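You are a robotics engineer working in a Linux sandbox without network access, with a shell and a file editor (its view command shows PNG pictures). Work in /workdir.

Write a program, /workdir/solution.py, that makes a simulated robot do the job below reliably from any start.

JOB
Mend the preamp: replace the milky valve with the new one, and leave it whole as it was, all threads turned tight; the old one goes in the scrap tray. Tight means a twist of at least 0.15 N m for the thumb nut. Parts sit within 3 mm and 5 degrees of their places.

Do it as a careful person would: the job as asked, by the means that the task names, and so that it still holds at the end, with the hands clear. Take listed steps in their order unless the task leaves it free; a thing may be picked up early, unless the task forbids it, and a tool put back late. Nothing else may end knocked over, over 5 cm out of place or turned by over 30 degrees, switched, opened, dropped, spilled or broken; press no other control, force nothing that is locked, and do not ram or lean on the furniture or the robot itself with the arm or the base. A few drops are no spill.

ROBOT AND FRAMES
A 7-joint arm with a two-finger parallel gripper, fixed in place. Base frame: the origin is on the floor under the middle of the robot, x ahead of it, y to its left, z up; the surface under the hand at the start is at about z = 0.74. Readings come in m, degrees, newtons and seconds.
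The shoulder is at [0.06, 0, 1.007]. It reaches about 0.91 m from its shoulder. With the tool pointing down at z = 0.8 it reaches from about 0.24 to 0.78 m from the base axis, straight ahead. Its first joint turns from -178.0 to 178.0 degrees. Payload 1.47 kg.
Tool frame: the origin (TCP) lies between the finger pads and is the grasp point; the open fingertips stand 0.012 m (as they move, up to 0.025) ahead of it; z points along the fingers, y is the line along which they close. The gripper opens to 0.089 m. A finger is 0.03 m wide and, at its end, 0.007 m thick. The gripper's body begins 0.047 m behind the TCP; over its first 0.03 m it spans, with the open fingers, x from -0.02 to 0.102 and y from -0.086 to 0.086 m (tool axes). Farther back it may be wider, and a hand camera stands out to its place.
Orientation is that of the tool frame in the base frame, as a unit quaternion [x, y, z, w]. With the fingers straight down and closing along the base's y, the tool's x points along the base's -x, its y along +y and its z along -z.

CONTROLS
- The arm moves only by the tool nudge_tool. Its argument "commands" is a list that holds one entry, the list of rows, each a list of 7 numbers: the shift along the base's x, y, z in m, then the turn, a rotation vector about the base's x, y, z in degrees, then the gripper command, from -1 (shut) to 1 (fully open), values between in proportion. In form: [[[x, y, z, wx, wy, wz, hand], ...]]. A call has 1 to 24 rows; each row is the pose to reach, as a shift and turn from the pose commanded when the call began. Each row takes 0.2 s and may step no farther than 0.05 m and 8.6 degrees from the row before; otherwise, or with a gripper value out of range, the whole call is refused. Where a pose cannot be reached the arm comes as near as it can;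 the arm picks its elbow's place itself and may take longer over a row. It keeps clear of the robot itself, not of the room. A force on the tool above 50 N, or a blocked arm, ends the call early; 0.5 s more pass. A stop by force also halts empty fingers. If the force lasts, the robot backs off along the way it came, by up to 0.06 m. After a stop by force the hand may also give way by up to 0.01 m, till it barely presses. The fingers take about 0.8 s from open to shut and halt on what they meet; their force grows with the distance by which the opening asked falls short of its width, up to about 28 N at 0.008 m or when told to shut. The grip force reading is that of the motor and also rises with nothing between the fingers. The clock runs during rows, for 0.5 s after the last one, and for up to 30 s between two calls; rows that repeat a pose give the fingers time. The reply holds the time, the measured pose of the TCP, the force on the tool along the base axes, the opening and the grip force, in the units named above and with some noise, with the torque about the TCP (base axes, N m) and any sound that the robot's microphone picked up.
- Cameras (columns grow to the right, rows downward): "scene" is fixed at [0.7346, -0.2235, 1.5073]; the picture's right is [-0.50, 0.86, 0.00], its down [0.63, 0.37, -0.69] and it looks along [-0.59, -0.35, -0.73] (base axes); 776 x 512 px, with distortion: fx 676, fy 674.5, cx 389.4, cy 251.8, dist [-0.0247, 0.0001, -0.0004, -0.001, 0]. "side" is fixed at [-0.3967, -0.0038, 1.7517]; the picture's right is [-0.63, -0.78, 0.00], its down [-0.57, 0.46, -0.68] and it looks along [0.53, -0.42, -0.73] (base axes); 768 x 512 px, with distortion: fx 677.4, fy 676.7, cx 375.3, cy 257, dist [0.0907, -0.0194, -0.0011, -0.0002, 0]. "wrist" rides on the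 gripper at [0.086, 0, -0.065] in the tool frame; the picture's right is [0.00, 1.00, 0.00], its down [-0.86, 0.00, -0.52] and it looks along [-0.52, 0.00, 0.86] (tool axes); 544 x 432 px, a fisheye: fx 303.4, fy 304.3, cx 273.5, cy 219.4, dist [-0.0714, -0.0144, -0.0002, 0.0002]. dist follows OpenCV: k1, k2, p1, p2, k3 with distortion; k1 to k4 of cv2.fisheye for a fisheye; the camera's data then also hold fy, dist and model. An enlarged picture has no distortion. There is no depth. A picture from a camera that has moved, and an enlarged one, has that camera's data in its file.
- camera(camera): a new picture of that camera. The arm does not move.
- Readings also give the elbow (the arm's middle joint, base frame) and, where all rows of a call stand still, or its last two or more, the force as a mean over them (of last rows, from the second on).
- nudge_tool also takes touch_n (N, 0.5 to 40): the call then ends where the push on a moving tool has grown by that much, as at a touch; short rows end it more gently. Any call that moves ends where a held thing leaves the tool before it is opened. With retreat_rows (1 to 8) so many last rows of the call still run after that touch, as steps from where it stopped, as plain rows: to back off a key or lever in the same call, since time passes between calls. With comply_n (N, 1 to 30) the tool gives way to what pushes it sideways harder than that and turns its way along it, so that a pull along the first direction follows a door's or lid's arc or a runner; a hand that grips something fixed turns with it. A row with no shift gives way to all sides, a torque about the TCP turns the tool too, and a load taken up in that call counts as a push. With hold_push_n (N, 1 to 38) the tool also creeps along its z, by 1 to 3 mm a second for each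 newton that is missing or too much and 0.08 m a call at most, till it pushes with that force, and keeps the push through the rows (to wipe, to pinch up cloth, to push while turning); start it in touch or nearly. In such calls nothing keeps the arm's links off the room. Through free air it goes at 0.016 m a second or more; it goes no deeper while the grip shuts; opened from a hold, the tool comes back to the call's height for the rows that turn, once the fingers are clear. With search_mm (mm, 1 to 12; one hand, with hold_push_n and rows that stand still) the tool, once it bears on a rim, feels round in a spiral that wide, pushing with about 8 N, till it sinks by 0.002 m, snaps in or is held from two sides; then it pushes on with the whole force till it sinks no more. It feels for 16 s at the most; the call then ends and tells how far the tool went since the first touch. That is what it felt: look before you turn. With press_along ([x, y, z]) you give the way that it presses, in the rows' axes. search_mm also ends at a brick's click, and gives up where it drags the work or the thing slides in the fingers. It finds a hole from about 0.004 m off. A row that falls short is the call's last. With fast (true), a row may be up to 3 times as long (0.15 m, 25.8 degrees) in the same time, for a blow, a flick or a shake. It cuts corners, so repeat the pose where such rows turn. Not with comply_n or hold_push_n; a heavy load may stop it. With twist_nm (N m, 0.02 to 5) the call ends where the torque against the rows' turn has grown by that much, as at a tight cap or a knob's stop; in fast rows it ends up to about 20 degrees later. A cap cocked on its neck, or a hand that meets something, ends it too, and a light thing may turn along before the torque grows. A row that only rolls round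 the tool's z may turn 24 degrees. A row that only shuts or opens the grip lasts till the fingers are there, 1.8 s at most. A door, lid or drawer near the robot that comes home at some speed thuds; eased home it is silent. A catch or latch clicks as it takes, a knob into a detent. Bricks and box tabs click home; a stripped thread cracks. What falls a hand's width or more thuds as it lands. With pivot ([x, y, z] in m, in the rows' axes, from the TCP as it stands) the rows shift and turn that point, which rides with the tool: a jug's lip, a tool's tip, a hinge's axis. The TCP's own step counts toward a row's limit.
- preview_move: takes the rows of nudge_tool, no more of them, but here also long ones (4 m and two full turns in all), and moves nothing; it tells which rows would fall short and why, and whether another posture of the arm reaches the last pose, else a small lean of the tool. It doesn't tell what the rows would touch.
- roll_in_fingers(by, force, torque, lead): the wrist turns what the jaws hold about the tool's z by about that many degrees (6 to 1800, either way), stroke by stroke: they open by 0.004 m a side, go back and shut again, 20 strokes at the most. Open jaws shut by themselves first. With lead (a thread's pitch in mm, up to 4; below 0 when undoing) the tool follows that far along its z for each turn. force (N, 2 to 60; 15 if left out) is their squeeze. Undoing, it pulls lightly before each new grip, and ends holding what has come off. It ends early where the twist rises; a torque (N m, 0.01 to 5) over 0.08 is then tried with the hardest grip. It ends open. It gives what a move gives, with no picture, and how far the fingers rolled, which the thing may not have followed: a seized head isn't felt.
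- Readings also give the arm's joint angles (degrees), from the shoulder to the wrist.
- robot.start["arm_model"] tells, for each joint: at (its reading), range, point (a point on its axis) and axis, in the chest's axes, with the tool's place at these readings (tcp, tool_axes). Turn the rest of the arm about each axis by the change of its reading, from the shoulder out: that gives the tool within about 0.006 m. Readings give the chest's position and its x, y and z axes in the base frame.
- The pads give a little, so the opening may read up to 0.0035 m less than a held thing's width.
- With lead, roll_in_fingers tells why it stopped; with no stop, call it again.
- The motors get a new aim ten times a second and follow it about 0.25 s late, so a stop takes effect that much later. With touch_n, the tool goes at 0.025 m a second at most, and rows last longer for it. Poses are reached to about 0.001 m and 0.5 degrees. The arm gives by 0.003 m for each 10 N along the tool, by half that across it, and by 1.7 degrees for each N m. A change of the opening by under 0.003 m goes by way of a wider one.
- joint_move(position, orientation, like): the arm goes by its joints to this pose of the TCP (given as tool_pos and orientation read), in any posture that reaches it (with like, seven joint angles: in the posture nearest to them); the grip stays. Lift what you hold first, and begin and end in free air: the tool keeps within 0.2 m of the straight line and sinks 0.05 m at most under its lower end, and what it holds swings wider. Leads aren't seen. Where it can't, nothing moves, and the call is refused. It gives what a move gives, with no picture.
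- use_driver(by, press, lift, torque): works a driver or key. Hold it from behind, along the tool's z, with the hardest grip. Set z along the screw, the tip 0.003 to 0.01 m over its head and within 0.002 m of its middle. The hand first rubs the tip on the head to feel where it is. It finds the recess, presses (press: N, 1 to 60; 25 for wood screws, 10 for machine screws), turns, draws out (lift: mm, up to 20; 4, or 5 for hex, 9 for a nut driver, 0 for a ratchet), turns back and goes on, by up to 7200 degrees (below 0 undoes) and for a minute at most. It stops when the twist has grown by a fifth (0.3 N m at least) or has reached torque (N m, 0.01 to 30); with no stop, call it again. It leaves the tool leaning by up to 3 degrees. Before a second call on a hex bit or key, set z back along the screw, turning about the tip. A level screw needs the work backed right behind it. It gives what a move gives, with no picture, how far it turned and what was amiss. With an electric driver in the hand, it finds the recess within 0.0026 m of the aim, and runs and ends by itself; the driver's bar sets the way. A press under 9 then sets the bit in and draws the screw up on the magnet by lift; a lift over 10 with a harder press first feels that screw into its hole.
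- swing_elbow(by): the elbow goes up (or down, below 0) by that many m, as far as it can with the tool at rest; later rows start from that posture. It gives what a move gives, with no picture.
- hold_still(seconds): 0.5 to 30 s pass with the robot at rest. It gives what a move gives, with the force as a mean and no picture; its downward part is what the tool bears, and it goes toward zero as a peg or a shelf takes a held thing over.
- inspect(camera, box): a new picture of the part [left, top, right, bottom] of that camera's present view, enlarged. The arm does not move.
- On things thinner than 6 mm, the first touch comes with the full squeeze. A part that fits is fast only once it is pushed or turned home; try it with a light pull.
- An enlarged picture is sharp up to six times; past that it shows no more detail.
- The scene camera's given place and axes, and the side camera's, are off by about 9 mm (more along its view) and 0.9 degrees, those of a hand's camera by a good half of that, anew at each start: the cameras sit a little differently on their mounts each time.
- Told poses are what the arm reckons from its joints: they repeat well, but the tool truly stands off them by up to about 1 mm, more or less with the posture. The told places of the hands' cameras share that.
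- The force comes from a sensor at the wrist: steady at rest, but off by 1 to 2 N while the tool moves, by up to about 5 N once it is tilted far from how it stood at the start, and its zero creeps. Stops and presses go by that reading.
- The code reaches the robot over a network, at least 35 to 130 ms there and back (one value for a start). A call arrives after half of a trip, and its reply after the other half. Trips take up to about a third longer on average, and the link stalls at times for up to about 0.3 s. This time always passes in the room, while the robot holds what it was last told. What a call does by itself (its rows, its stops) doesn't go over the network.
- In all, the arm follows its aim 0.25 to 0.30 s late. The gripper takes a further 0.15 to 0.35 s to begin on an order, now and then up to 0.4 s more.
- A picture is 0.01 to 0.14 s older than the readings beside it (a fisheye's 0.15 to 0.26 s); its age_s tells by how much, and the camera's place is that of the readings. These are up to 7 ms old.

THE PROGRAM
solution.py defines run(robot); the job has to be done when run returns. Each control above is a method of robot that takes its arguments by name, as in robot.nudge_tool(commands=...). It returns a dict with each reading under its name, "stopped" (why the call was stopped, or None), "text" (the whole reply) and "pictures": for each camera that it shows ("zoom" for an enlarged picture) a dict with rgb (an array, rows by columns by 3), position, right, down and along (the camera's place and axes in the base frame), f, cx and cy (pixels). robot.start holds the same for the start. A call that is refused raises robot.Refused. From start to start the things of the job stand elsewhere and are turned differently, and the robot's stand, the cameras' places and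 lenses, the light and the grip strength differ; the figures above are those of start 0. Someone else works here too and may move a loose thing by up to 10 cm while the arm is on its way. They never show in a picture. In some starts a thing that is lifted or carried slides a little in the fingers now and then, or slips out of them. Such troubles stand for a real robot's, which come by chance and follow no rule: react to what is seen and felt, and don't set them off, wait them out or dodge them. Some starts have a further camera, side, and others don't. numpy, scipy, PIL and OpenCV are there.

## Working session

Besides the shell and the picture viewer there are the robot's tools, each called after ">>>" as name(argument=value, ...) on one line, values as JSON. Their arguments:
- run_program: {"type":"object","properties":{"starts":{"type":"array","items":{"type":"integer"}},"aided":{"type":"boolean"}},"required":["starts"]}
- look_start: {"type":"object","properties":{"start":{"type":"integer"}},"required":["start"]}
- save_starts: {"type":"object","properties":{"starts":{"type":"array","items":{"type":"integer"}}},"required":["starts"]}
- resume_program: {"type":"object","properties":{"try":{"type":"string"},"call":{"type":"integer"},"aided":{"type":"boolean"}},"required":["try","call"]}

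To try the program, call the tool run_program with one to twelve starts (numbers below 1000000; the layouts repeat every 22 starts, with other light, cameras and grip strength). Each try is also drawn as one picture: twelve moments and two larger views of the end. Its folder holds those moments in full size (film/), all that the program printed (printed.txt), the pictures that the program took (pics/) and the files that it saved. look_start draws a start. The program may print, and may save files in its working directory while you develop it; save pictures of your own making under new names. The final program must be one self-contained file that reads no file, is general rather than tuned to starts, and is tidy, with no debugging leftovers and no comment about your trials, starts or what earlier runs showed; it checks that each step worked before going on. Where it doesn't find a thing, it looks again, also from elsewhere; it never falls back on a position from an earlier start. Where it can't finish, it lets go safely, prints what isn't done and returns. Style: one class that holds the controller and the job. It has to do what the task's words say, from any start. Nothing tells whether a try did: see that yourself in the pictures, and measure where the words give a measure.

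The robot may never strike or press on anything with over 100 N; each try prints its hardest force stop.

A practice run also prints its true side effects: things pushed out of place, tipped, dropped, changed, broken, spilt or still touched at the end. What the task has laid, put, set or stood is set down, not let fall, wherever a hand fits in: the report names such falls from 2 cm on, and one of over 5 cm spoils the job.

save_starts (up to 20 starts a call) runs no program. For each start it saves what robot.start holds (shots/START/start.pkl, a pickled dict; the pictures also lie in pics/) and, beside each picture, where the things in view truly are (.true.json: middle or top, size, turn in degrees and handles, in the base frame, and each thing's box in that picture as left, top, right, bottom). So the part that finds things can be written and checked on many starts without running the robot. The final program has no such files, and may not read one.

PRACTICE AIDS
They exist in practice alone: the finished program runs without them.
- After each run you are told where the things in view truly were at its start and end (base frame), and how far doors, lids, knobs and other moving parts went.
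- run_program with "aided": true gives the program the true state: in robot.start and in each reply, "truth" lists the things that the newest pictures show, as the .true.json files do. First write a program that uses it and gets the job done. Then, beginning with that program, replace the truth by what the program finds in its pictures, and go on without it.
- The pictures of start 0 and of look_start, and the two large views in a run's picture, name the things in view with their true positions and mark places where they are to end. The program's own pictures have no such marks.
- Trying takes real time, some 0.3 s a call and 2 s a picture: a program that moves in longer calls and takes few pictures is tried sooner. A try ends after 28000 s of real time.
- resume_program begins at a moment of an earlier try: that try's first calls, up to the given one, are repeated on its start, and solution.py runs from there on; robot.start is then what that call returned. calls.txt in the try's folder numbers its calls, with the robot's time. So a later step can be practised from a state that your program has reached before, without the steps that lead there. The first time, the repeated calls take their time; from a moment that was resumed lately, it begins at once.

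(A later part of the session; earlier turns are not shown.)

>>> run_program(starts=[308,309,310,311,312,313,314,315,316,317,318,319])

```text
start 308: the program ran to its end; ended at 762 s after 431 calls; force stops 0; side effects: none; picture: runs/063_start308/film.png
truly, at the start (base frame, m): valve guard middle [0.195, -0.506, 0.859], turned -180.0 degrees; thumb nut middle [0.263, -0.506, 0.892], turned -180.0 degrees; thumb nut middle [0.127, -0.506, 0.892], turned -180.0 degrees; valve middle [0.221, -0.506, 0.828], turned -180.0 degrees; new valve middle [0.077, -0.345, 0.782], turned 108.0 degrees; milky valve middle [0.169, -0.506, 0.828], turned -180.0 degrees; scrap tray top [0.385, -0.537, 0.744], turned -167.0 degrees; pop shield middle [-0.13, -0.535, 0.869], turned -130.0 degrees; preamp gain knob middle [0.131, -0.463, 0.764], turned to -140.0 degrees (shut -140.0, open 140.0); valve holder middle [-0.007, -0.445, 0.751], turned -149.0 degrees; valve preamp middle [0.195, -0.53, 0.817], turned -180.0 degrees; stand stem middle [-0.16, -0.445, 0.78], turned 180.0 degrees; shield holder middle [-0.13, -0.535, 0.752], turned -130.0 degrees
truly, at the end (base frame, m): valve guard middle [0.195, -0.506, 0.859], turned 180.0 degrees; thumb nut middle [0.263, -0.505, 0.892], turned 48.0 degrees; thumb nut middle [0.127, -0.505, 0.892], turned 33.0 degrees; valve middle [0.221, -0.505, 0.828], turned 180.0 degrees; new valve middle [0.169, -0.505, 0.828], turned -179.0 degrees; milky valve middle [0.387, -0.54, 0.759], turned -175.0 degrees; scrap tray top [0.385, -0.537, 0.744], turned -167.0 degrees; pop shield middle [-0.13, -0.535, 0.869], turned -130.0 degrees; valve preamp middle [0.195, -0.529, 0.817], turned 180.0 degrees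; preamp gain knob middle [0.131, -0.462, 0.764], turned to -140.0 degrees (shut -140.0, open 140.0); valve holder middle [-0.007, -0.445, 0.751], turned -149.0 degrees
truly, parts that move: preamp gain knob turns from -140 (shut) to 140 (open) degrees: -140 at the start, -140 to -140 on the way, -140 at the end; red power switch turns from -14 (shut) to 14 (open) degrees: -14 at the start, -14 to -14 on the way, -14 at the end; desktop synth cutoff knob turns from -140 (shut) to 140 (open) degrees: 75 at the start, 75 to 75 on the way, 75 at the end; desktop synth volume knob turns from -140 (shut) to 140 (open) degrees: -60 at the start, -60 to -60 on the way, -60 at the end
Setback: the guard is not where it was thought to be.
The preamp is mended.

start 309: the program ran to its end; ended at 796 s after 461 calls; force stops 0; side effects: none; picture: runs/063_start309/film.png
truly, at the start (base frame, m): valve guard middle [0.566, -0.291, 0.859], turned -135.0 degrees; thumb nut middle [0.614, -0.243, 0.892], turned -135.0 degrees; thumb nut middle [0.518, -0.339, 0.892], turned -135.0 degrees; valve middle [0.585, -0.272, 0.828], turned -135.0 degrees; new valve middle [0.43, -0.33, 0.755], turned 158.0 degrees; milky valve middle [0.548, -0.309, 0.828], turned -135.0 degrees; scrap tray top [0.716, -0.174, 0.744], turned -162.0 degrees
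truly, at the end (base frame, m): valve guard middle [0.566, -0.29, 0.859], turned -136.0 degrees; thumb nut middle [0.614, -0.242, 0.892], turned -64.0 degrees; thumb nut middle [0.518, -0.338, 0.892], turned 51.0 degrees; valve middle [0.584, -0.272, 0.828], turned -135.0 degrees; new valve middle [0.547, -0.309, 0.828], turned -135.0 degrees; milky valve middle [0.715, -0.169, 0.759], turned 9.0 degrees; scrap tray top [0.716, -0.174, 0.744], turned -162.0 degrees; pop shield middle [0.357, -0.541, 0.869], turned -85.0 degrees; valve preamp middle [0.583, -0.307, 0.817], turned -135.0 degrees; preamp gain knob middle [0.49, -0.305, 0.764], turned to -140.0 degrees (shut -140.0, open 140.0); valve holder middle [0.431, -0.234, 0.751], turned -112.0 degrees
truly, parts that move: red power switch turns from -14 (shut) to 14 (open) degrees: -14 at the start, -14 to -14 on the way, -14 at the end; preamp gain knob turns from -140 (shut) to 140 (open) degrees: -140 at the start, -140 to -140 on the way, -140 at the end; desktop synth cutoff knob turns from -140 (shut) to 140 (open) degrees: 75 at the start, 75 to 75 on the way, 75 at the end; desktop synth volume knob turns from -140 (shut) to 140 (open) degrees: -60 at the start, -60 to -60 on the way, -60 at the end
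The preamp is mended.

start 310: the program ran to its end; ended at 917 s after 502 calls; force stops 0; side effects: none; picture: runs/063_start310/film.png
truly, at the start (base frame, m): valve guard middle [0.566, -0.291, 0.859], turned -135.0 degrees; thumb nut middle [0.614, -0.243, 0.892], turned -135.0 degrees; thumb nut middle [0.518, -0.339, 0.892], turned -135.0 degrees; valve middle [0.585, -0.272, 0.828], turned -135.0 degrees; new valve middle [0.384, -0.203, 0.782], turned 132.0 degrees; milky valve middle [0.548, -0.309, 0.828], turned -135.0 degrees; scrap tray top [0.672, -0.127, 0.744], turned -125.0 degrees
truly, at the end (base frame, m): valve guard middle [0.566, -0.291, 0.859], turned -135.0 degrees; thumb nut middle [0.614, -0.242, 0.892], turned -49.0 degrees; thumb nut middle [0.518, -0.339, 0.892], turned -108.0 degrees; valve middle [0.584, -0.272, 0.828], turned -135.0 degrees; new valve middle [0.548, -0.309, 0.828], turned -136.0 degrees; milky valve middle [0.668, -0.127, 0.759], turned 47.0 degrees; scrap tray top [0.673, -0.127, 0.744], turned -125.0 degrees; pop shield middle [0.357, -0.541, 0.869], turned -85.0 degrees; valve preamp middle [0.583, -0.308, 0.817], turned -135.0 degrees; preamp gain knob middle [0.49, -0.306, 0.764], turned to -140.0 degrees (shut -140.0, open 140.0); valve holder middle [0.411, -0.411, 0.751], turned -145.0 degrees
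truly, parts that move: red power switch turns from -14 (shut) to 14 (open) degrees: -14 at the start, -14 to -14 on the way, -14 at the end; desktop synth cutoff knob turns from -140 (shut) to 140 (open) degrees: 75 at the start, 75 to 75 on the way, 75 at the end; preamp gain knob turns from -140 (shut) to 140 (open) degrees: -140 at the start, -140 to -140 on the way, -140 at the end; desktop synth volume knob turns from -140 (shut) to 140 (open) degrees: -60 at the start, -60 to -60 on the way, -60 at the end
Setback: the right nut slipped out of the fingers.
Setback: the right nut does not go on its stud.
Setback: the right nut slipped out of the fingers.
The preamp is mended.

start 311: the program ran to its end; ended at 711 s after 392 calls; force stops 0; side effects: none; picture: runs/063_start311/film.png
truly, at the start (base frame, m): valve guard middle [0.566, -0.291, 0.859], turned -135.0 degrees; thumb nut middle [0.614, -0.243, 0.892], turned -135.0 degrees; thumb nut middle [0.518, -0.339, 0.892], turned -135.0 degrees; valve middle [0.585, -0.272, 0.828], turned -135.0 degrees; new valve middle [0.435, -0.285, 0.782], turned 124.0 degrees; milky valve middle [0.548, -0.309, 0.828], turned -135.0 degrees; scrap tray top [0.725, -0.18, 0.744], turned -137.0 degrees; pop shield middle [0.357, -0.541, 0.869], turned -85.0 degrees; stand stem middle [0.272, -0.499, 0.78], turned -135.0 degrees; shield holder middle [0.357, -0.541, 0.752], turned -85.0 degrees; preamp gain knob middle [0.491, -0.306, 0.764], turned to -140.0 degrees (shut -140.0, open 140.0)
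truly, at the end (base frame, m): valve guard middle [0.566, -0.29, 0.859], turned -135.0 degrees; thumb nut middle [0.614, -0.242, 0.892], turned -82.0 degrees; thumb nut middle [0.518, -0.338, 0.892], turned 64.0 degrees; valve middle [0.584, -0.272, 0.828], turned -135.0 degrees; new valve middle [0.548, -0.309, 0.828], turned -135.0 degrees; milky valve middle [0.721, -0.179, 0.759], turned 35.0 degrees; scrap tray top [0.725, -0.181, 0.744], turned -137.0 degrees; pop shield middle [0.357, -0.541, 0.869], turned -85.0 degrees; valve preamp middle [0.583, -0.307, 0.817], turned -135.0 degrees; preamp gain knob middle [0.491, -0.305, 0.764], turned to -140.0 degrees (shut -140.0, open 140.0); valve holder middle [0.509, -0.486, 0.751], turned -161.0 degrees
truly, parts that move: preamp gain knob turns from -140 (shut) to 140 (open) degrees: -140 at the start, -140 to -140 on the way, -140 at the end; red power switch turns from -14 (shut) to 14 (open) degrees: -14 at the start, -14 to -14 on the way, -14 at the end; desktop synth cutoff knob turns from -140 (shut) to 140 (open) degrees: 75 at the start, 75 to 75 on the way, 75 at the end
The preamp is mended.

start 312: the program ran to its end; ended at 992 s after 575 calls; force stops 0; side effects: none; picture: runs/063_start312/film.png
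truly, at the start (base frame, m): valve guard middle [0.556, 0.145, 0.859], turned -90.0 degrees; thumb nut middle [0.556, 0.213, 0.892], turned -90.0 degrees; thumb nut middle [0.556, 0.077, 0.892], turned -90.0 degrees; valve middle [0.556, 0.171, 0.828], turned -90.0 degrees; new valve middle [0.425, 0.303, 0.782], turned 48.0 degrees; milky valve middle [0.556, 0.119, 0.828], turned -90.0 degrees; scrap tray top [0.675, 0.328, 0.744], turned -97.0 degrees; preamp gain knob middle [0.513, 0.081, 0.764], turned to -140.0 degrees (shut -140.0, open 140.0); valve preamp middle [0.58, 0.145, 0.817], turned -90.0 degrees
truly, at the end (base frame, m): valve guard middle [0.556, 0.146, 0.859], turned -90.0 degrees; thumb nut middle [0.556, 0.213, 0.892], turned 138.0 degrees; thumb nut middle [0.556, 0.077, 0.892], turned -67.0 degrees; valve middle [0.556, 0.171, 0.828], turned -90.0 degrees; new valve middle [0.556, 0.119, 0.828], turned -90.0 degrees; milky valve middle [0.67, 0.33, 0.759], turned 75.0 degrees; scrap tray top [0.677, 0.328, 0.744], turned -97.0 degrees; pop shield middle [0.585, -0.18, 0.869], turned -40.0 degrees; valve preamp middle [0.58, 0.145, 0.817], turned -90.0 degrees; preamp gain knob middle [0.513, 0.081, 0.764], turned to -140.0 degrees (shut -140.0, open 140.0); valve holder middle [0.654, -0.053, 0.751], turned -72.0 degrees
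truly, parts that move: preamp gain knob turns from -140 (shut) to 140 (open) degrees: -140 at the start, -140 to -140 on the way, -140 at the end; red power switch turns from -14 (shut) to 14 (open) degrees: -14 at the start, -14 to -14 on the way, -14 at the end; desktop synth cutoff knob turns from -140 (shut) to 140 (open) degrees: 75 at the start, 75 to 75 on the way, 75 at the end; desktop synth volume knob turns from -140 (shut) to 140 (open) degrees: -60 at the start, -60 to -60 on the way, -60 at the end
Setback: the right nut slipped out of the fingers.
Setback: the guard slipped out of the fingers.
Setback: the guard is not where it was thought to be.
Setback: the right nut slipped out of the fingers.
The preamp is mended.

start 313: the program ran to its end; ended at 911 s after 508 calls; force stops 0; side effects: none; picture: runs/063_start313/film.png
truly, at the start (base frame, m): valve guard middle [0.245, -0.556, 0.859], turned -180.0 degrees; thumb nut middle [0.313, -0.556, 0.892], turned -180.0 degrees; thumb nut middle [0.177, -0.556, 0.892], turned -180.0 degrees; valve middle [0.271, -0.556, 0.828], turned -180.0 degrees; new valve middle [0.149, -0.383, 0.782], turned -61.0 degrees; milky valve middle [0.219, -0.556, 0.828], turned -180.0 degrees; scrap tray top [0.433, -0.566, 0.744], turned 168.0 degrees; preamp gain knob middle [0.181, -0.513, 0.764], turned to -140.0 degrees (shut -140.0, open 140.0); valve preamp middle [0.245, -0.58, 0.817], turned -180.0 degrees; pop shield middle [-0.08, -0.585, 0.869], turned -130.0 degrees; scrap tray middle [0.433, -0.566, 0.754], turned 168.0 degrees; valve holder middle [0.027, -0.538, 0.751], turned 161.0 degrees
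truly, at the end (base frame, m): valve guard middle [0.245, -0.555, 0.859], turned -180.0 degrees; thumb nut middle [0.313, -0.556, 0.892], turned -143.0 degrees; thumb nut middle [0.177, -0.555, 0.892], turned 44.0 degrees; valve middle [0.271, -0.555, 0.828], turned 180.0 degrees; new valve middle [0.219, -0.555, 0.828], turned 179.0 degrees; milky valve middle [0.431, -0.565, 0.759], turned -21.0 degrees; scrap tray top [0.433, -0.567, 0.744], turned 168.0 degrees; pop shield middle [-0.08, -0.585, 0.869], turned -130.0 degrees; valve preamp middle [0.245, -0.579, 0.817], turned 180.0 degrees; preamp gain knob middle [0.181, -0.512, 0.764], turned to -140.0 degrees (shut -140.0, open 140.0); leaflet middle [0.251, -0.826, 0.873], turned 165.0 degrees; valve holder middle [0.027, -0.538, 0.751], turned 161.0 degrees
truly, parts that move: preamp gain knob turns from -140 (shut) to 140 (open) degrees: -140 at the start, -140 to -140 on the way, -140 at the end; red power switch turns from -14 (shut) to 14 (open) degrees: -14 at the start, -14 to -14 on the way, -14 at the end; desktop synth cutoff knob turns from -140 (shut) to 140 (open) degrees: 75 at the start, 75 to 75 on the way, 75 at the end
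Setback: the new valve slipped out of the fingers.
The preamp is mended.

start 314: the program ran to its end; ended at 856 s after 497 calls; force stops 0; side effects: none; picture: runs/063_start314/film.png
truly, at the start (base frame, m): valve guard middle [0.602, -0.326, 0.859], turned -135.0 degrees; thumb nut middle [0.65, -0.278, 0.892], turned -135.0 degrees; thumb nut middle [0.554, -0.374, 0.892], turned -135.0 degrees; valve middle [0.62, -0.308, 0.828], turned -135.0 degrees; new valve middle [0.298, -0.354, 0.755], turned -104.0 degrees; milky valve middle [0.583, -0.344, 0.828], turned -135.0 degrees; scrap tray top [0.739, -0.216, 0.744], turned -137.0 degrees
truly, at the end (base frame, m): valve guard middle [0.602, -0.326, 0.859], turned -135.0 degrees; thumb nut middle [0.65, -0.278, 0.892], turned 78.0 degrees; thumb nut middle [0.553, -0.374, 0.892], turned 63.0 degrees; valve middle [0.62, -0.307, 0.828], turned -135.0 degrees; new valve middle [0.583, -0.344, 0.828], turned -135.0 degrees; milky valve middle [0.737, -0.214, 0.759], turned 34.0 degrees; scrap tray top [0.74, -0.217, 0.744], turned -137.0 degrees; pop shield middle [0.392, -0.576, 0.869], turned -85.0 degrees; preamp gain knob middle [0.526, -0.341, 0.764], turned to -140.0 degrees (shut -140.0, open 140.0); valve preamp middle [0.618, -0.343, 0.817], turned -135.0 degrees; valve holder middle [0.395, -0.371, 0.751], turned -100.0 degrees
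truly, parts that move: red power switch turns from -14 (shut) to 14 (open) degrees: -14 at the start, -14 to -14 on the way, -14 at the end; preamp gain knob turns from -140 (shut) to 140 (open) degrees: -140 at the start, -140 to -140 on the way, -140 at the end; desktop synth cutoff knob turns from -140 (shut) to 140 (open) degrees: 75 at the start, 75 to 75 on the way, 75 at the end
Setback: the guard slipped out of the fingers.
The preamp is mended.

start 315: the program ran to its end; ended at 759 s after 428 calls; force stops 0; side effects: none; picture: runs/063_start315/film.png
truly, at the start (base frame, m): valve guard middle [0.637, -0.291, 0.859], turned -135.0 degrees; thumb nut middle [0.685, -0.243, 0.892], turned -135.0 degrees; thumb nut middle [0.589, -0.339, 0.892], turned -135.0 degrees; valve middle [0.655, -0.272, 0.828], turned -135.0 degrees; new valve middle [0.503, -0.407, 0.782], turned -35.0 degrees; milky valve middle [0.619, -0.309, 0.828], turned -135.0 degrees; scrap tray top [0.729, -0.137, 0.744], turned -144.0 degrees; valve holder middle [0.464, -0.298, 0.751], turned -136.0 degrees; preamp gain knob middle [0.562, -0.306, 0.764], turned to -140.0 degrees (shut -140.0, open 140.0); valve preamp middle [0.654, -0.308, 0.817], turned -135.0 degrees; pop shield middle [0.428, -0.541, 0.869], turned -85.0 degrees
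truly, at the end (base frame, m): valve guard middle [0.636, -0.29, 0.859], turned -135.0 degrees; thumb nut middle [0.685, -0.242, 0.892], turned -77.0 degrees; thumb nut middle [0.589, -0.338, 0.892], turned 72.0 degrees; valve middle [0.655, -0.272, 0.828], turned -135.0 degrees; new valve middle [0.618, -0.309, 0.828], turned -136.0 degrees; milky valve middle [0.728, -0.133, 0.759], turned -137.0 degrees; scrap tray top [0.729, -0.138, 0.744], turned -144.0 degrees; pop shield middle [0.428, -0.541, 0.869], turned -85.0 degrees; preamp gain knob middle [0.561, -0.305, 0.764], turned to -140.0 degrees (shut -140.0, open 140.0); valve preamp middle [0.654, -0.307, 0.817], turned -135.0 degrees; valve holder middle [0.464, -0.298, 0.751], turned -136.0 degrees
truly, parts that move: preamp gain knob turns from -140 (shut) to 140 (open) degrees: -140 at the start, -140 to -140 on the way, -140 at the end; red power switch turns from -14 (shut) to 14 (open) degrees: -14 at the start, -14 to -14 on the way, -14 at the end; desktop synth cutoff knob turns from -140 (shut) to 140 (open) degrees: 75 at the start, 75 to 75 on the way, 75 at the end
The preamp is mended.

start 316: the program ran to its end; ended at 710 s after 402 calls; force stops 0; side effects: none; picture: runs/063_start316/film.png
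truly, at the start (base frame, m): valve guard middle [0.556, 0.095, 0.859], turned -90.0 degrees; thumb nut middle [0.556, 0.163, 0.892], turned -90.0 degrees; thumb nut middle [0.556, 0.027, 0.892], turned -90.0 degrees; valve middle [0.556, 0.121, 0.828], turned -90.0 degrees; new valve middle [0.507, -0.129, 0.782], turned -11.0 degrees; milky valve middle [0.556, 0.069, 0.828], turned -90.0 degrees; scrap tray top [0.615, 0.29, 0.744], turned -74.0 degrees; pop shield middle [0.585, -0.23, 0.869], turned -40.0 degrees; stand stem middle [0.495, -0.26, 0.78], turned -90.0 degrees; stand base middle [0.54, -0.378, 0.758], turned -90.0 degrees; shield holder middle [0.585, -0.23, 0.752], turned -40.0 degrees
truly, at the end (base frame, m): valve guard middle [0.555, 0.096, 0.859], turned -90.0 degrees; thumb nut middle [0.555, 0.163, 0.892], turned -10.0 degrees; thumb nut middle [0.555, 0.027, 0.892], turned 54.0 degrees; valve middle [0.555, 0.121, 0.828], turned -90.0 degrees; new valve middle [0.555, 0.069, 0.828], turned -89.0 degrees; milky valve middle [0.622, 0.296, 0.759], turned -83.0 degrees; scrap tray top [0.615, 0.29, 0.744], turned -74.0 degrees; pop shield middle [0.585, -0.23, 0.869], turned -40.0 degrees; valve preamp middle [0.579, 0.095, 0.817], turned -90.0 degrees; preamp gain knob middle [0.512, 0.031, 0.764], turned to -140.0 degrees (shut -140.0, open 140.0); valve holder middle [0.418, 0.033, 0.751], turned -90.0 degrees
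truly, parts that move: preamp gain knob turns from -140 (shut) to 140 (open) degrees: -140 at the start, -140 to -140 on the way, -140 at the end; red power switch turns from -14 (shut) to 14 (open) degrees: -14 at the start, -14 to -14 on the way, -14 at the end; desktop synth cutoff knob turns from -140 (shut) to 140 (open) degrees: 75 at the start, 75 to 75 on the way, 75 at the end; desktop synth volume knob turns from -140 (shut) to 140 (open) degrees: -60 at the start, -60 to -60 on the way, -60 at the end
The preamp is mended.

start 317: the program ran to its end; ended at 1264 s after 746 calls; force stops 0; side effects: preamp was pushed out of place; picture: runs/063_start317/film.png
truly, at the start (base frame, m): valve guard middle [0.538, 0.39, 0.859], turned -45.0 degrees; thumb nut middle [0.49, 0.438, 0.892], turned -45.0 degrees; thumb nut middle [0.586, 0.342, 0.892], turned -45.0 degrees; valve middle [0.52, 0.408, 0.828], turned -45.0 degrees; new valve middle [0.649, 0.277, 0.782], turned 76.0 degrees; milky valve middle [0.556, 0.371, 0.828], turned -45.0 degrees; scrap tray top [0.434, 0.578, 0.744], turned -59.0 degrees; valve holder middle [0.551, 0.253, 0.751], turned -49.0 degrees
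truly, at the end (base frame, m): valve guard middle [0.473, 0.409, 0.859], turned -43.0 degrees; thumb nut middle [0.418, 0.508, 0.752], turned -44.0 degrees; thumb nut middle [0.423, 0.455, 0.892], turned -120.0 degrees; valve middle [0.454, 0.426, 0.828], turned -43.0 degrees; new valve middle [0.492, 0.391, 0.828], turned -41.0 degrees; milky valve middle [0.428, 0.577, 0.76], turned 113.0 degrees; scrap tray top [0.435, 0.582, 0.744], turned -61.0 degrees; valve preamp middle [0.489, 0.426, 0.817], turned -43.0 degrees; preamp gain knob middle [0.49, 0.334, 0.764], turned to -140.0 degrees (shut -140.0, open 140.0); scrap tray middle [0.435, 0.582, 0.754], turned -61.0 degrees
truly, parts that move: red power switch turns from -14 (shut) to 14 (open) degrees: -14 at the start, -14 to -14 on the way, -14 at the end; preamp gain knob turns from -140 (shut) to 140 (open) degrees: -140 at the start, -140 to -140 on the way, -140 at the end; desktop synth cutoff knob turns from -140 (shut) to 140 (open) degrees: 75 at the start, 75 to 75 on the way, 75 at the end; desktop synth volume knob turns from -140 (shut) to 140 (open) degrees: -60 at the start, -60 to -60 on the way, -60 at the end
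Setback: the left nut slipped out of the fingers.
Setback: the guard slipped out of the fingers.
Setback: the right nut is not where it was thought to be.
Setback: the arm fell short.
Setback: the arm fell short.
Setback: the arm fell short.
Setback: the arm fell short.
Setback: the arm fell short.
Setback: the arm fell short.
Setback: the arm fell short.
Setback: the arm fell short.
Setback: the arm fell short.
Setback: the arm fell short.
Setback: the arm fell short.
Not done: clear the loose right nut away; refit and tighten the right nut.

start 318: the program ran to its end; ended at 875 s after 506 calls; force stops 0; side effects: none; picture: runs/063_start318/film.png
truly, at the start (base frame, m): valve guard middle [0.566, -0.291, 0.859], turned -135.0 degrees; thumb nut middle [0.614, -0.243, 0.892], turned -135.0 degrees; thumb nut middle [0.518, -0.339, 0.892], turned -135.0 degrees; valve middle [0.585, -0.272, 0.828], turned -135.0 degrees; new valve middle [0.668, -0.443, 0.782], turned -96.0 degrees; milky valve middle [0.548, -0.309, 0.828], turned -135.0 degrees; scrap tray top [0.745, -0.171, 0.744], turned -133.0 degrees; pop shield middle [0.357, -0.541, 0.869], turned -85.0 degrees; stand stem middle [0.272, -0.499, 0.78], turned -135.0 degrees; valve holder middle [0.431, -0.413, 0.751], turned -118.0 degrees; shield holder middle [0.357, -0.541, 0.752], turned -85.0 degrees; preamp gain knob middle [0.491, -0.306, 0.764], turned to -140.0 degrees (shut -140.0, open 140.0); stand base middle [0.22, -0.614, 0.758], turned -135.0 degrees; valve preamp middle [0.583, -0.308, 0.817], turned -135.0 degrees
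truly, at the end (base frame, m): valve guard middle [0.566, -0.291, 0.859], turned -135.0 degrees; thumb nut middle [0.614, -0.242, 0.892], turned -80.0 degrees; thumb nut middle [0.518, -0.338, 0.892], turned 42.0 degrees; valve middle [0.584, -0.272, 0.828], turned -135.0 degrees; new valve middle [0.547, -0.309, 0.828], turned -133.0 degrees; milky valve middle [0.744, -0.168, 0.759], turned 38.0 degrees; scrap tray top [0.746, -0.171, 0.744], turned -133.0 degrees; pop shield middle [0.357, -0.541, 0.869], turned -85.0 degrees; valve preamp middle [0.583, -0.307, 0.817], turned -135.0 degrees; preamp gain knob middle [0.49, -0.305, 0.764], turned to -140.0 degrees (shut -140.0, open 140.0); valve holder middle [0.431, -0.413, 0.751], turned -118.0 degrees
truly, parts that move: preamp gain knob turns from -140 (shut) to 140 (open) degrees: -140 at the start, -140 to -140 on the way, -140 at the end; red power switch turns from -14 (shut) to 14 (open) degrees: -14 at the start, -14 to -14 on the way, -14 at the end; desktop synth cutoff knob turns from -140 (shut) to 140 (open) degrees: 75 at the start, 75 to 75 on the way, 75 at the end; desktop synth volume knob turns from -140 (shut) to 140 (open) degrees: -60 at the start, -60 to -60 on the way, -60 at the end
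Setback: the new valve is not where it was thought to be.
The preamp is mended.

start 319: the program did not end by itself; ended at 528 s after 301 calls; force stops 0; side effects: none; picture: runs/063_start319/film.png
truly, at the start (base frame, m): valve guard middle [0.531, -0.397, 0.859], turned -135.0 degrees; thumb nut middle [0.579, -0.349, 0.892], turned -135.0 degrees; thumb nut middle [0.483, -0.445, 0.892], turned -135.0 degrees; valve middle [0.549, -0.378, 0.828], turned -135.0 degrees; new valve middle [0.365, -0.575, 0.782], turned -67.0 degrees; milky valve middle [0.513, -0.415, 0.828], turned -135.0 degrees; scrap tray top [0.609, -0.229, 0.744], turned -130.0 degrees; pop shield middle [0.322, -0.647, 0.869], turned -85.0 degrees; stand stem middle [0.237, -0.605, 0.78], turned -135.0 degrees; valve holder middle [0.346, -0.415, 0.751], turned -146.0 degrees
truly, at the end (base frame, m): valve guard middle [0.531, -0.396, 0.859], turned -135.0 degrees; thumb nut middle [0.446, -0.255, 0.748], turned -82.0 degrees; thumb nut middle [0.39, -0.313, 0.748], turned -83.0 degrees; valve middle [0.549, -0.378, 0.828], turned -135.0 degrees; new valve middle [0.512, -0.415, 0.828], turned -135.0 degrees; milky valve middle [0.604, -0.226, 0.759], turned 60.0 degrees; scrap tray top [0.608, -0.228, 0.744], turned -130.0 degrees; preamp gain knob middle [0.455, -0.412, 0.764], turned to -140.0 degrees (shut -140.0, open 140.0); scrap tray middle [0.608, -0.228, 0.754], turned -130.0 degrees; valve preamp middle [0.548, -0.414, 0.817], turned -135.0 degrees; valve holder middle [0.346, -0.415, 0.751], turned -146.0 degrees; yellow synth lead middle [0.754, -0.187, 0.743]; yellow synth plug middle [0.829, -0.279, 0.747], turned -131.0 degrees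; yellow synth plug middle [0.856, -0.248, 0.747], turned -131.0 degrees; pop shield middle [0.322, -0.647, 0.869], turned -85.0 degrees; shield holder middle [0.322, -0.647, 0.752], turned -85.0 degrees
truly, parts that move: preamp gain knob turns from -140 (shut) to 140 (open) degrees: -140 at the start, -140 to -140 on the way, -140 at the end; red power switch turns from -14 (shut) to 14 (open) degrees: -14 at the start, -14 to -14 on the way, -14 at the end; desktop synth cutoff knob turns from -140 (shut) to 140 (open) degrees: 75 at the start, 75 to 75 on the way, 75 at the end; desktop synth volume knob turns from -140 (shut) to 140 (open) degrees: -60 at the start, -60 to -60 on the way, -60 at the end
```

```bash
cd /workdir; cat runs/063_start319/printed.txt | tail -20; echo ----; tail -15 runs/063_start319/calls.txt | cut -c1-300; ls runs/063_start319; diff cand_060.py cand_063.py; echo; cat runs/063_start317/printed.txt | tail -40
```

```text
----
287 506.2 s nudge_tool
288 506.4 s camera
289 507.6 s nudge_tool
290 511.0 s nudge_tool
291 514.2 s nudge_tool
292 515.7 s nudge_tool
293 516.9 s nudge_tool
294 518.4 s nudge_tool
295 518.5 s camera
296 520.2 s nudge_tool
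297 521.7 s nudge_tool
298 521.8 s camera
299 526.1 s nudge_tool
300 528.0 s nudge_tool
301 528.1 s camera
calls.txt
film
film.png
pics
printed.txt
solution.py
872,874c872,875
<     for (cost, middle, heading), pitch in itertools.product(ways, (0, -20, 20, TIPPED, 50, 60)):
<         rotation = tool_down(heading, pitch)
<         for x, z in itertools.product((0, -0.007, 0.007, -0.012), (depth, depth + 0.0025, depth + 0.0047)):
---
>     usual, cramped = (0, -20, 20, TIPPED, 50, 60), (-10, 10, 28)
>     for (cost, middle, heading), pitch in itertools.product(ways, usual + cramped):
>         rotation, cost = tool_down(heading, pitch), cost + (pitch in cramped)
>         for x, z in itertools.product((0, -0.007, 0.007, -0.012, 0.012), (depth, depth + 0.0025, depth + 0.0047)):

Setback: the left nut slipped out of the fingers.
Setback: the guard slipped out of the fingers.
Setback: the right nut is not where it was thought to be.
Setback: the arm fell short.
Setback: the arm fell short.
Setback: the arm fell short.
Setback: the arm fell short.
Setback: the arm fell short.
Setback: the arm fell short.
Setback: the arm fell short.
Setback: the arm fell short.
Setback: the arm fell short.
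Setback: the arm fell short.
Setback: the arm fell short.
Not done: clear the loose right nut away; refit and tighten the right nut.
```

View /workdir/runs/063_start317/film.png

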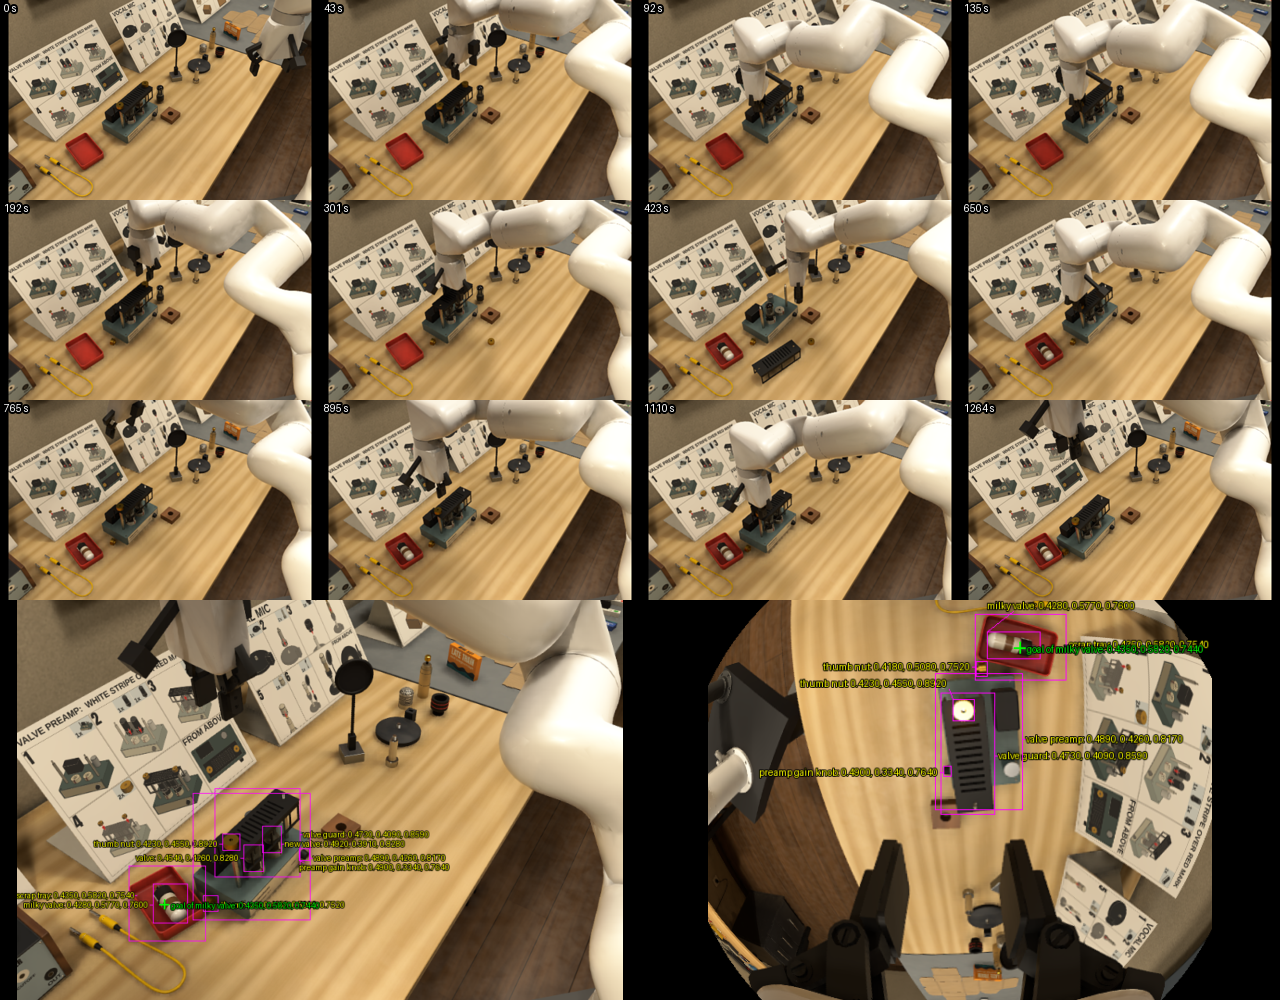

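```bash
cd /workdir; tail -42 runs/063_start317/calls.txt | cut -c1-100 | tr '\n' ';'; echo; grep -n "fell short" -B22 -A6 solution.py | sed -n 1,90p; grep -n "clear the loose" -B8 -A8 solution.py; grep -n "while " solution.py; ls -la --time-style=full-iso runs/063_start319/pics | tail -4; ls -la --time-style=full-iso runs/063_start31[6-9]/calls.txt runs/063_start308/calls.txt;  ls -la --time-style=full-iso runs/063_start319/pics | head -5
```

```text
705 1197.6 s camera;706 1199.9 s nudge_tool;707 1200.0 s camera;708 1202.4 s nudge_tool;709 1202.5 s camera;710 1206.6 s nudge_tool;711 1206.7 s camera;712 1209.1 s nudge_tool;713 1209.2 s camera;714 1211.6 s nudge_tool;715 1211.7 s camera;716 1215.6 s nudge_tool;717 1215.6 s camera;718 1218.3 s nudge_tool;719 1218.4 s camera;720 1220.4 s nudge_tool;721 1220.5 s camera;722 1224.2 s nudge_tool;723 1225.8 s nudge_tool;724 1225.9 s camera;725 1229.3 s nudge_tool;726 1229.4 s camera;727 1231.1 s nudge_tool;728 1231.2 s camera;729 1234.8 s nudge_tool;730 1234.9 s camera;731 1243.4 s nudge_tool;732 1244.6 s nudge_tool;733 1244.7 s camera;734 1247.7 s nudge_tool;735 1248.7 s nudge_tool;736 1248.8 s camera;737 1251.2 s nudge_tool;738 1253.1 s nudge_tool;739 1254.5 s nudge_tool;740 1256.0 s nudge_tool;741 1256.9 s nudge_tool;742 1258.5 s nudge_tool;743 1259.7 s nudge_tool;744 1261.3 s nudge_tool;745 1263.2 s nudge_tool;746 1264.3 s joint_move;
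1029-        self.aim = self.pose[0] if self.readings['stopped'] or 'search_mm' in feel else self.aim + rows[-1][0]
1030-        self.sounds += [self.readings['heard']] if 'heard' in self.readings else []
1031-        if self.held and self.readings['opening'] < width_of(self.held, self.in_hand[1]) - 0.008:
1032-            name = self.release()
1033-            raise RuntimeError(f'the {name} slipped out of the fingers')
1034-        return bool(self.readings['stopped'])
1035-
1036-    def shift(self, rise, count=1, rest=0, **feel):
1037-        """Goes straight up or down from the pose that was last commanded."""
1038-        rows = [(rise * UP * min(1, step / count), 0 * UP) for step in range(1, count + rest + 1)]
1039-        return self.nudge(rows, **feel)
1040-
1041-    def follow(self, poses, **feel):
1042-        poses = poses + poses[-1:]
1043-        for first in range(0, len(poses), 20):
1044-            position, rotation = self.pose
1045-            rows = [(pose[0] - position, Rotation.from_matrix(pose[1] @ rotation.T).as_rotvec(degrees=True))
1046-                    for pose in poses[first:first + 20]]
1047-            if self.nudge(rows, **feel):
1048-                require(feel, 'the arm met something')
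1049-                return True
1050-        self.aim = self.pose[0]
1051:        require(feel or np.linalg.norm(self.aim - poses[-1][0]) < 0.01, 'the arm fell short')
1052-        return False
1053-
1054-    def move(self, goal, pace=0.04, **feel):
1055-        """Goes to a pose in a straight line, so far a row."""
1056-        return self.follow(straight_way(self.pose, goal, pace), **feel)
1057-
1896-        if not self.chart:
1897-            self.find_preamp()
1898-        self.survey()
1899-
1900-    def steps_left(self):
1901-        """What remains of the job, in order: its words, its method and that method's arguments."""
1902-        mended = 'new valve' in self.done
1903-        steps = [(not self.chart, 'find the preamp', self.recover),
1904:                 *[(self.in_the_way(name), f'clear the loose {name} away', self.put_aside, name)
1905-                   for name in (*NUTS, 'guard')],
1906-                 *[(nut in self.fitted and not mended, f'take off the {nut}', self.take_off_nut, nut) for nut in NUTS],
1907-                 ('guard' in self.fitted and not mended, 'take off the guard', self.take_off_guard),
1908-                 ('new valve' not in self.seats, 'find the milky valve', self.find_milky_valve),
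1909-                 ('old valve' not in self.done, 'put the milky valve in the scrap tray', self.scrap_old_valve),
1910-                 (not mended, 'fit the new valve', self.fit_new_valve),
1911-                 ('guard' not in self.done, 'refit the guard', self.refit_guard),
1912-                 *[(nut not in self.done, f'refit and tighten the {nut}', self.refit_nut, nut) for nut in NUTS]]
1393:        while level < CRUISE and self.room([within_reach(raised(pose, level))], points)[0] < 0.02:
1522:        """Takes a loose part, watching it while the hand closes in."""
1662:        """Whether a loose part lies on the guard, or higher than the chassis while the guard is off."""
1865:            while len(twists) < 15 and max(twists) - 0.08 < twists[-1] < WELL_TIGHT:
1926:        while self.steps_left() and setbacks < MOST_SETBACKS:
-rw-r--r-- 1 agent agent    282 1970-01-01 00:00:00.000000000 +0000 342_wrist.json
-rw-r--r-- 1 agent agent 355790 1970-01-01 00:00:00.000000000 +0000 342_wrist.png
-rw-r--r-- 1 agent agent    280 1970-01-01 00:00:00.000000000 +0000 345_wrist.json
-rw-r--r-- 1 agent agent 339372 1970-01-01 00:00:00.000000000 +0000 345_wrist.png
-rw-r--r-- 1 agent agent  9506 1970-01-01 00:00:00.000000000 +0000 runs/063_start308/calls.txt
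-rw-r--r-- 1 agent agent  8894 1970-01-01 00:00:00.000000000 +0000 runs/063_start316/calls.txt
-rw-r--r-- 1 agent agent 16427 1970-01-01 00:00:00.000000000 +0000 runs/063_start317/calls.txt
-rw-r--r-- 1 agent agent 11175 1970-01-01 00:00:00.000000000 +0000 runs/063_start318/calls.txt
-rw-r--r-- 1 agent agent  6570 1970-01-01 00:00:00.000000000 +0000 runs/063_start319/calls.txt
total 19720
drwxr-xr-x 2 agent agent   4096 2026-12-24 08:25:24.880521644 +0000 .
drwxr-xr-x 4 agent agent   4096 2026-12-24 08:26:14.805902573 +0000 ..
-rw-r--r-- 1 agent agent    275 1970-01-01 00:00:00.000000000 +0000 000_scene.json
-rw-r--r-- 1 agent agent 627844 1970-01-01 00:00:00.000000000 +0000 000_scene.png
```

```bash
cd /workdir; grep -n "    def " solution.py | sed -n 1,200p | awk -F'def ' '{printf "%s%s; ", $1, $2}' | sed 's/  */ /g' | cut -c1-5000; echo; sed -n 850,900p solution.py
```

```text
384: rim(radius, height, facing, half=70):; 411: bar(position, rotation, heights):; 506: unpack(state):; 511: misses(state):; 603: unbroken(filled):; 606: top(filled):; 624: ring(radius, *heights):; 654: mean(material, points):; 660: match(pose):; 689: layer(material, z):; 720: unpack(state):; 723: misses(state):; 791: ranked(states):; 976: __init__(self, robot):; 1007: pose(self):; 1011: roll(self):; 1015: push(self):; 1020: yaw(self):; 1024: nudge(self, rows, **feel):; 1036: shift(self, rise, count=1, rest=0, **feel):; 1041: follow(self, poses, **feel):; 1054: move(self, goal, pace=0.04, **feel):; 1058: arc_to(self, goal):; 1076: travel(self, goal):; 1095: twist(self, angle, shift=0 * UP, **feel):; 1100: draw_up(self, steps, limit):; 1109: set_fingers(self, opening):; 1113: rise(self):; 1124: handy(position, heading, pitch=0.0):; 1133: look(self, point=None, size=0.0, at_hand=False):; 1150: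 face(self, point, heading, height=0.135):; 1158: find_preamp(self):; 1171: preamp_outline(self, eye, details):; 1177: fit_preamp(self, views, pose, reaches, calibrate=False):; 1186: correct_mount(self, change, views):; 1191: confirm_preamp(self, view):; 1198: survey(self):; 1212: study_preamp(self, views, first):; 1233: make_chart(self, views):; 1258: is_seated(self, name, views):; 1263: surface_at(self, x, y):; 1269: pick_out(self, volume, name, others):; 1290: locate(self, name, views, reach=0.012):; 1292: fit(guess, tumbled=False):; 1298: best(present, guesses, margin=0.1, tumbled=False):; 1324: check_hand(self):; 1343: seat(self, name):; 1346: note_fitted(self, name):; 1350: note_loose(self, name, pose):; 1354: parts(self):; 1359: with_parts(self, frame, heights, without=None):; 1368: obstacles(self, without=None):; 1381: room(self, poses, points, without=None):; 1390: clear_level(self, pose, points, floor):; 1397: room_for_hand(self, poses, name, without=None):; 1405: can_grip(self, name):; 1408: choose_grasp(self, name, pose, merit=None):; 1417: free_place(self, rotation, shunned=None):; 1450: tool_for(self, pose):; 1454: swing(self, poses):; 1462: choose_way_into(self, tray):; 1479: grip(self, name, pose):; 1488: release(self):; 1494: let_go(self, gap=0.016):; 1502: reach_down(self, grasp):; 1509: make_room(self, name):; 1521: pick_up(self, name, merit=None):; 1537: pick_upright(self, name):; 1546: lower(self, target, force):; 1558: gap_to(self, target):; 1561: bring_down(self, target):; 1569: park(self):; 1585: lay_in_tray(self):; 1599: over_seat(self, name, grasp):; 1607: nut_grasp(self, name, roll):; 1611: take_out(self, name, grasp, steps, limit):; 1620: wind_back(self, name, roll, height):; 1635: turn_nut(self, name, way, height, centring, **feel):; 1641: seat_held(self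, target, force, miss):; 1651: take_off_nut(self, name):; 1661: in_the_way(self, name):; 1666: put_aside(self, name):; 1670: take_off_guard(self):; 1675: find_milky_valve(self):; 1689: pull_valve(self, name, merit=None):; 1692: way_in(self, name):; 1697: in_tray(self):; 1704: see_tray(self):; 1709: scrap_old_valve(self):; 1726: examine(self, name):; 1745: suits_socket(self, grasp, pose):; 1751: fetch_new_valve(self):; 1769: insert_new_valve(self):; 1790: fit_new_valve(self):; 1810: refit_guard(self):; 1828: start_nut(self, name):; 1843: refit_nut(self, name):; 1860: tighten(self, name, height):; 1873: stand_clear(self):; 1885: give_up(self):; 1892: recover(self):; 1900: steps_left(self):; 1915: attempt(self, step, *arguments):; 1924: run(self):; 

            return None
        near = np.abs(angles - angles[ndimage.uniform_filter1d(ridge, 21).argmax()]) < 12
        offsets.append(radius * np.average(angles[near], weights=ramp(ridge[near] / ridge[near].max(), 0.4, 0.7)))
    return (offsets[0] - offsets[1]) / STRIPE_RADIUS


def lying_grasp(pose, along, half, pitch, side=0):
    """A grasp over a lying part, so far along it; the hand leans toward its top unless half is 180."""
    rotation = Rotation.from_rotvec(side * pose[1][:, 2], degrees=True).as_matrix()
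    rotation = rotation @ tool_down(bearing(pose[1][:, 2]) + half, pitch)
    corner = rotation @ [-0.015 * np.sign(pitch), 0, FINGERTIP]
    return moved(pose, along * UP) - 0.012 * UP - corner, rotation


def nut_grasps(pose):
    """Grasps across a nut's head, near the middle of the pads or their corners; of a lying nut, also by its ends."""
    head, axis = moved(pose, -HEAD_HEIGHT / 2 * UP), bearing(pose[1][:, 2])
    headings = (axis, axis + 180) if 10 < lean(pose[1]) < 170 else range(0, 360, 10)
    ways = [(0, head, heading) for heading in headings]
    if 60 < lean(pose[1]) < 120:
        ways += [(3, middle_of(NUTS[0], pose), axis + side) for side in (-90, 90)]
    depth = NUT_GRIP + HEAD_HEIGHT / 2
    usual, cramped = (0, -20, 20, TIPPED, 50, 60), (-10, 10, 28)
    for (cost, middle, heading), pitch in itertools.product(ways, usual + cramped):
        rotation, cost = tool_down(heading, pitch), cost + (pitch in cramped)
        for x, z in itertools.product((0, -0.007, 0.007, -0.012, 0.012), (depth, depth + 0.0025, depth + 0.0047)):
            yield cost + abs(x) / 0.01 + (z - depth) / 0.005, (middle - rotation @ [x, 0, z], rotation)


def guard_grasps(pose):
    """Grasps of the guard from above; of a fallen one rather aslant at one end, to swing it by a quarter turn."""
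    ways = [(abs(x) / 0.03 + z / 0.01, x, z, 0) for x in (0, -0.02, 0.02, -0.04, 0.04) for z in (0.004, 0.012)]
    if lean(pose[1]) > 45:
        rolls = (0,) if abs(pose[1][2, 0]) > 0.7 else (90, 180, 270)
        rotation = min((pose[1] @ turn('x', roll) for roll in rolls), key=lean)
        pose = middle_of('guard', pose) + GUARD_HEIGHT / 2 * rotation[:, 2], rotation
        ways = ([(0, 0.06, -0.004, pitch) for pitch in (45, 60)] + [(0.3, 0.05, -0.004, pitch) for pitch in (45, 60)]
                + [(2, 0.065, -0.004, 90)] + [(2 + cost, x, z - 0.008, 0) for cost, x, z, _ in ways])
    return [(cost, compose(turned(pose, half), (np.array([x, 0, z]), tool_down(0, pitch))))
            for cost, x, z, pitch in ways for half in (0, 180)]


def grasps(name, pose):
    """The tool poses in which a resting part can be gripped, each after a cost for a poorer hold."""
    if name in NUTS:
        return list(nut_grasps(pose))
    if name == 'guard':
        return guard_grasps(pose)
    if lean(pose[1]) < 10:
        return [(0, (moved(pose, VALVE_GRIP * UP), tool_down(bearing(pose[1][:, 0]) + heading, pitch)))
                for heading in range(0, 360, 4) for pitch in (0, -10, 10, -20, 20, -30, 30)]
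```

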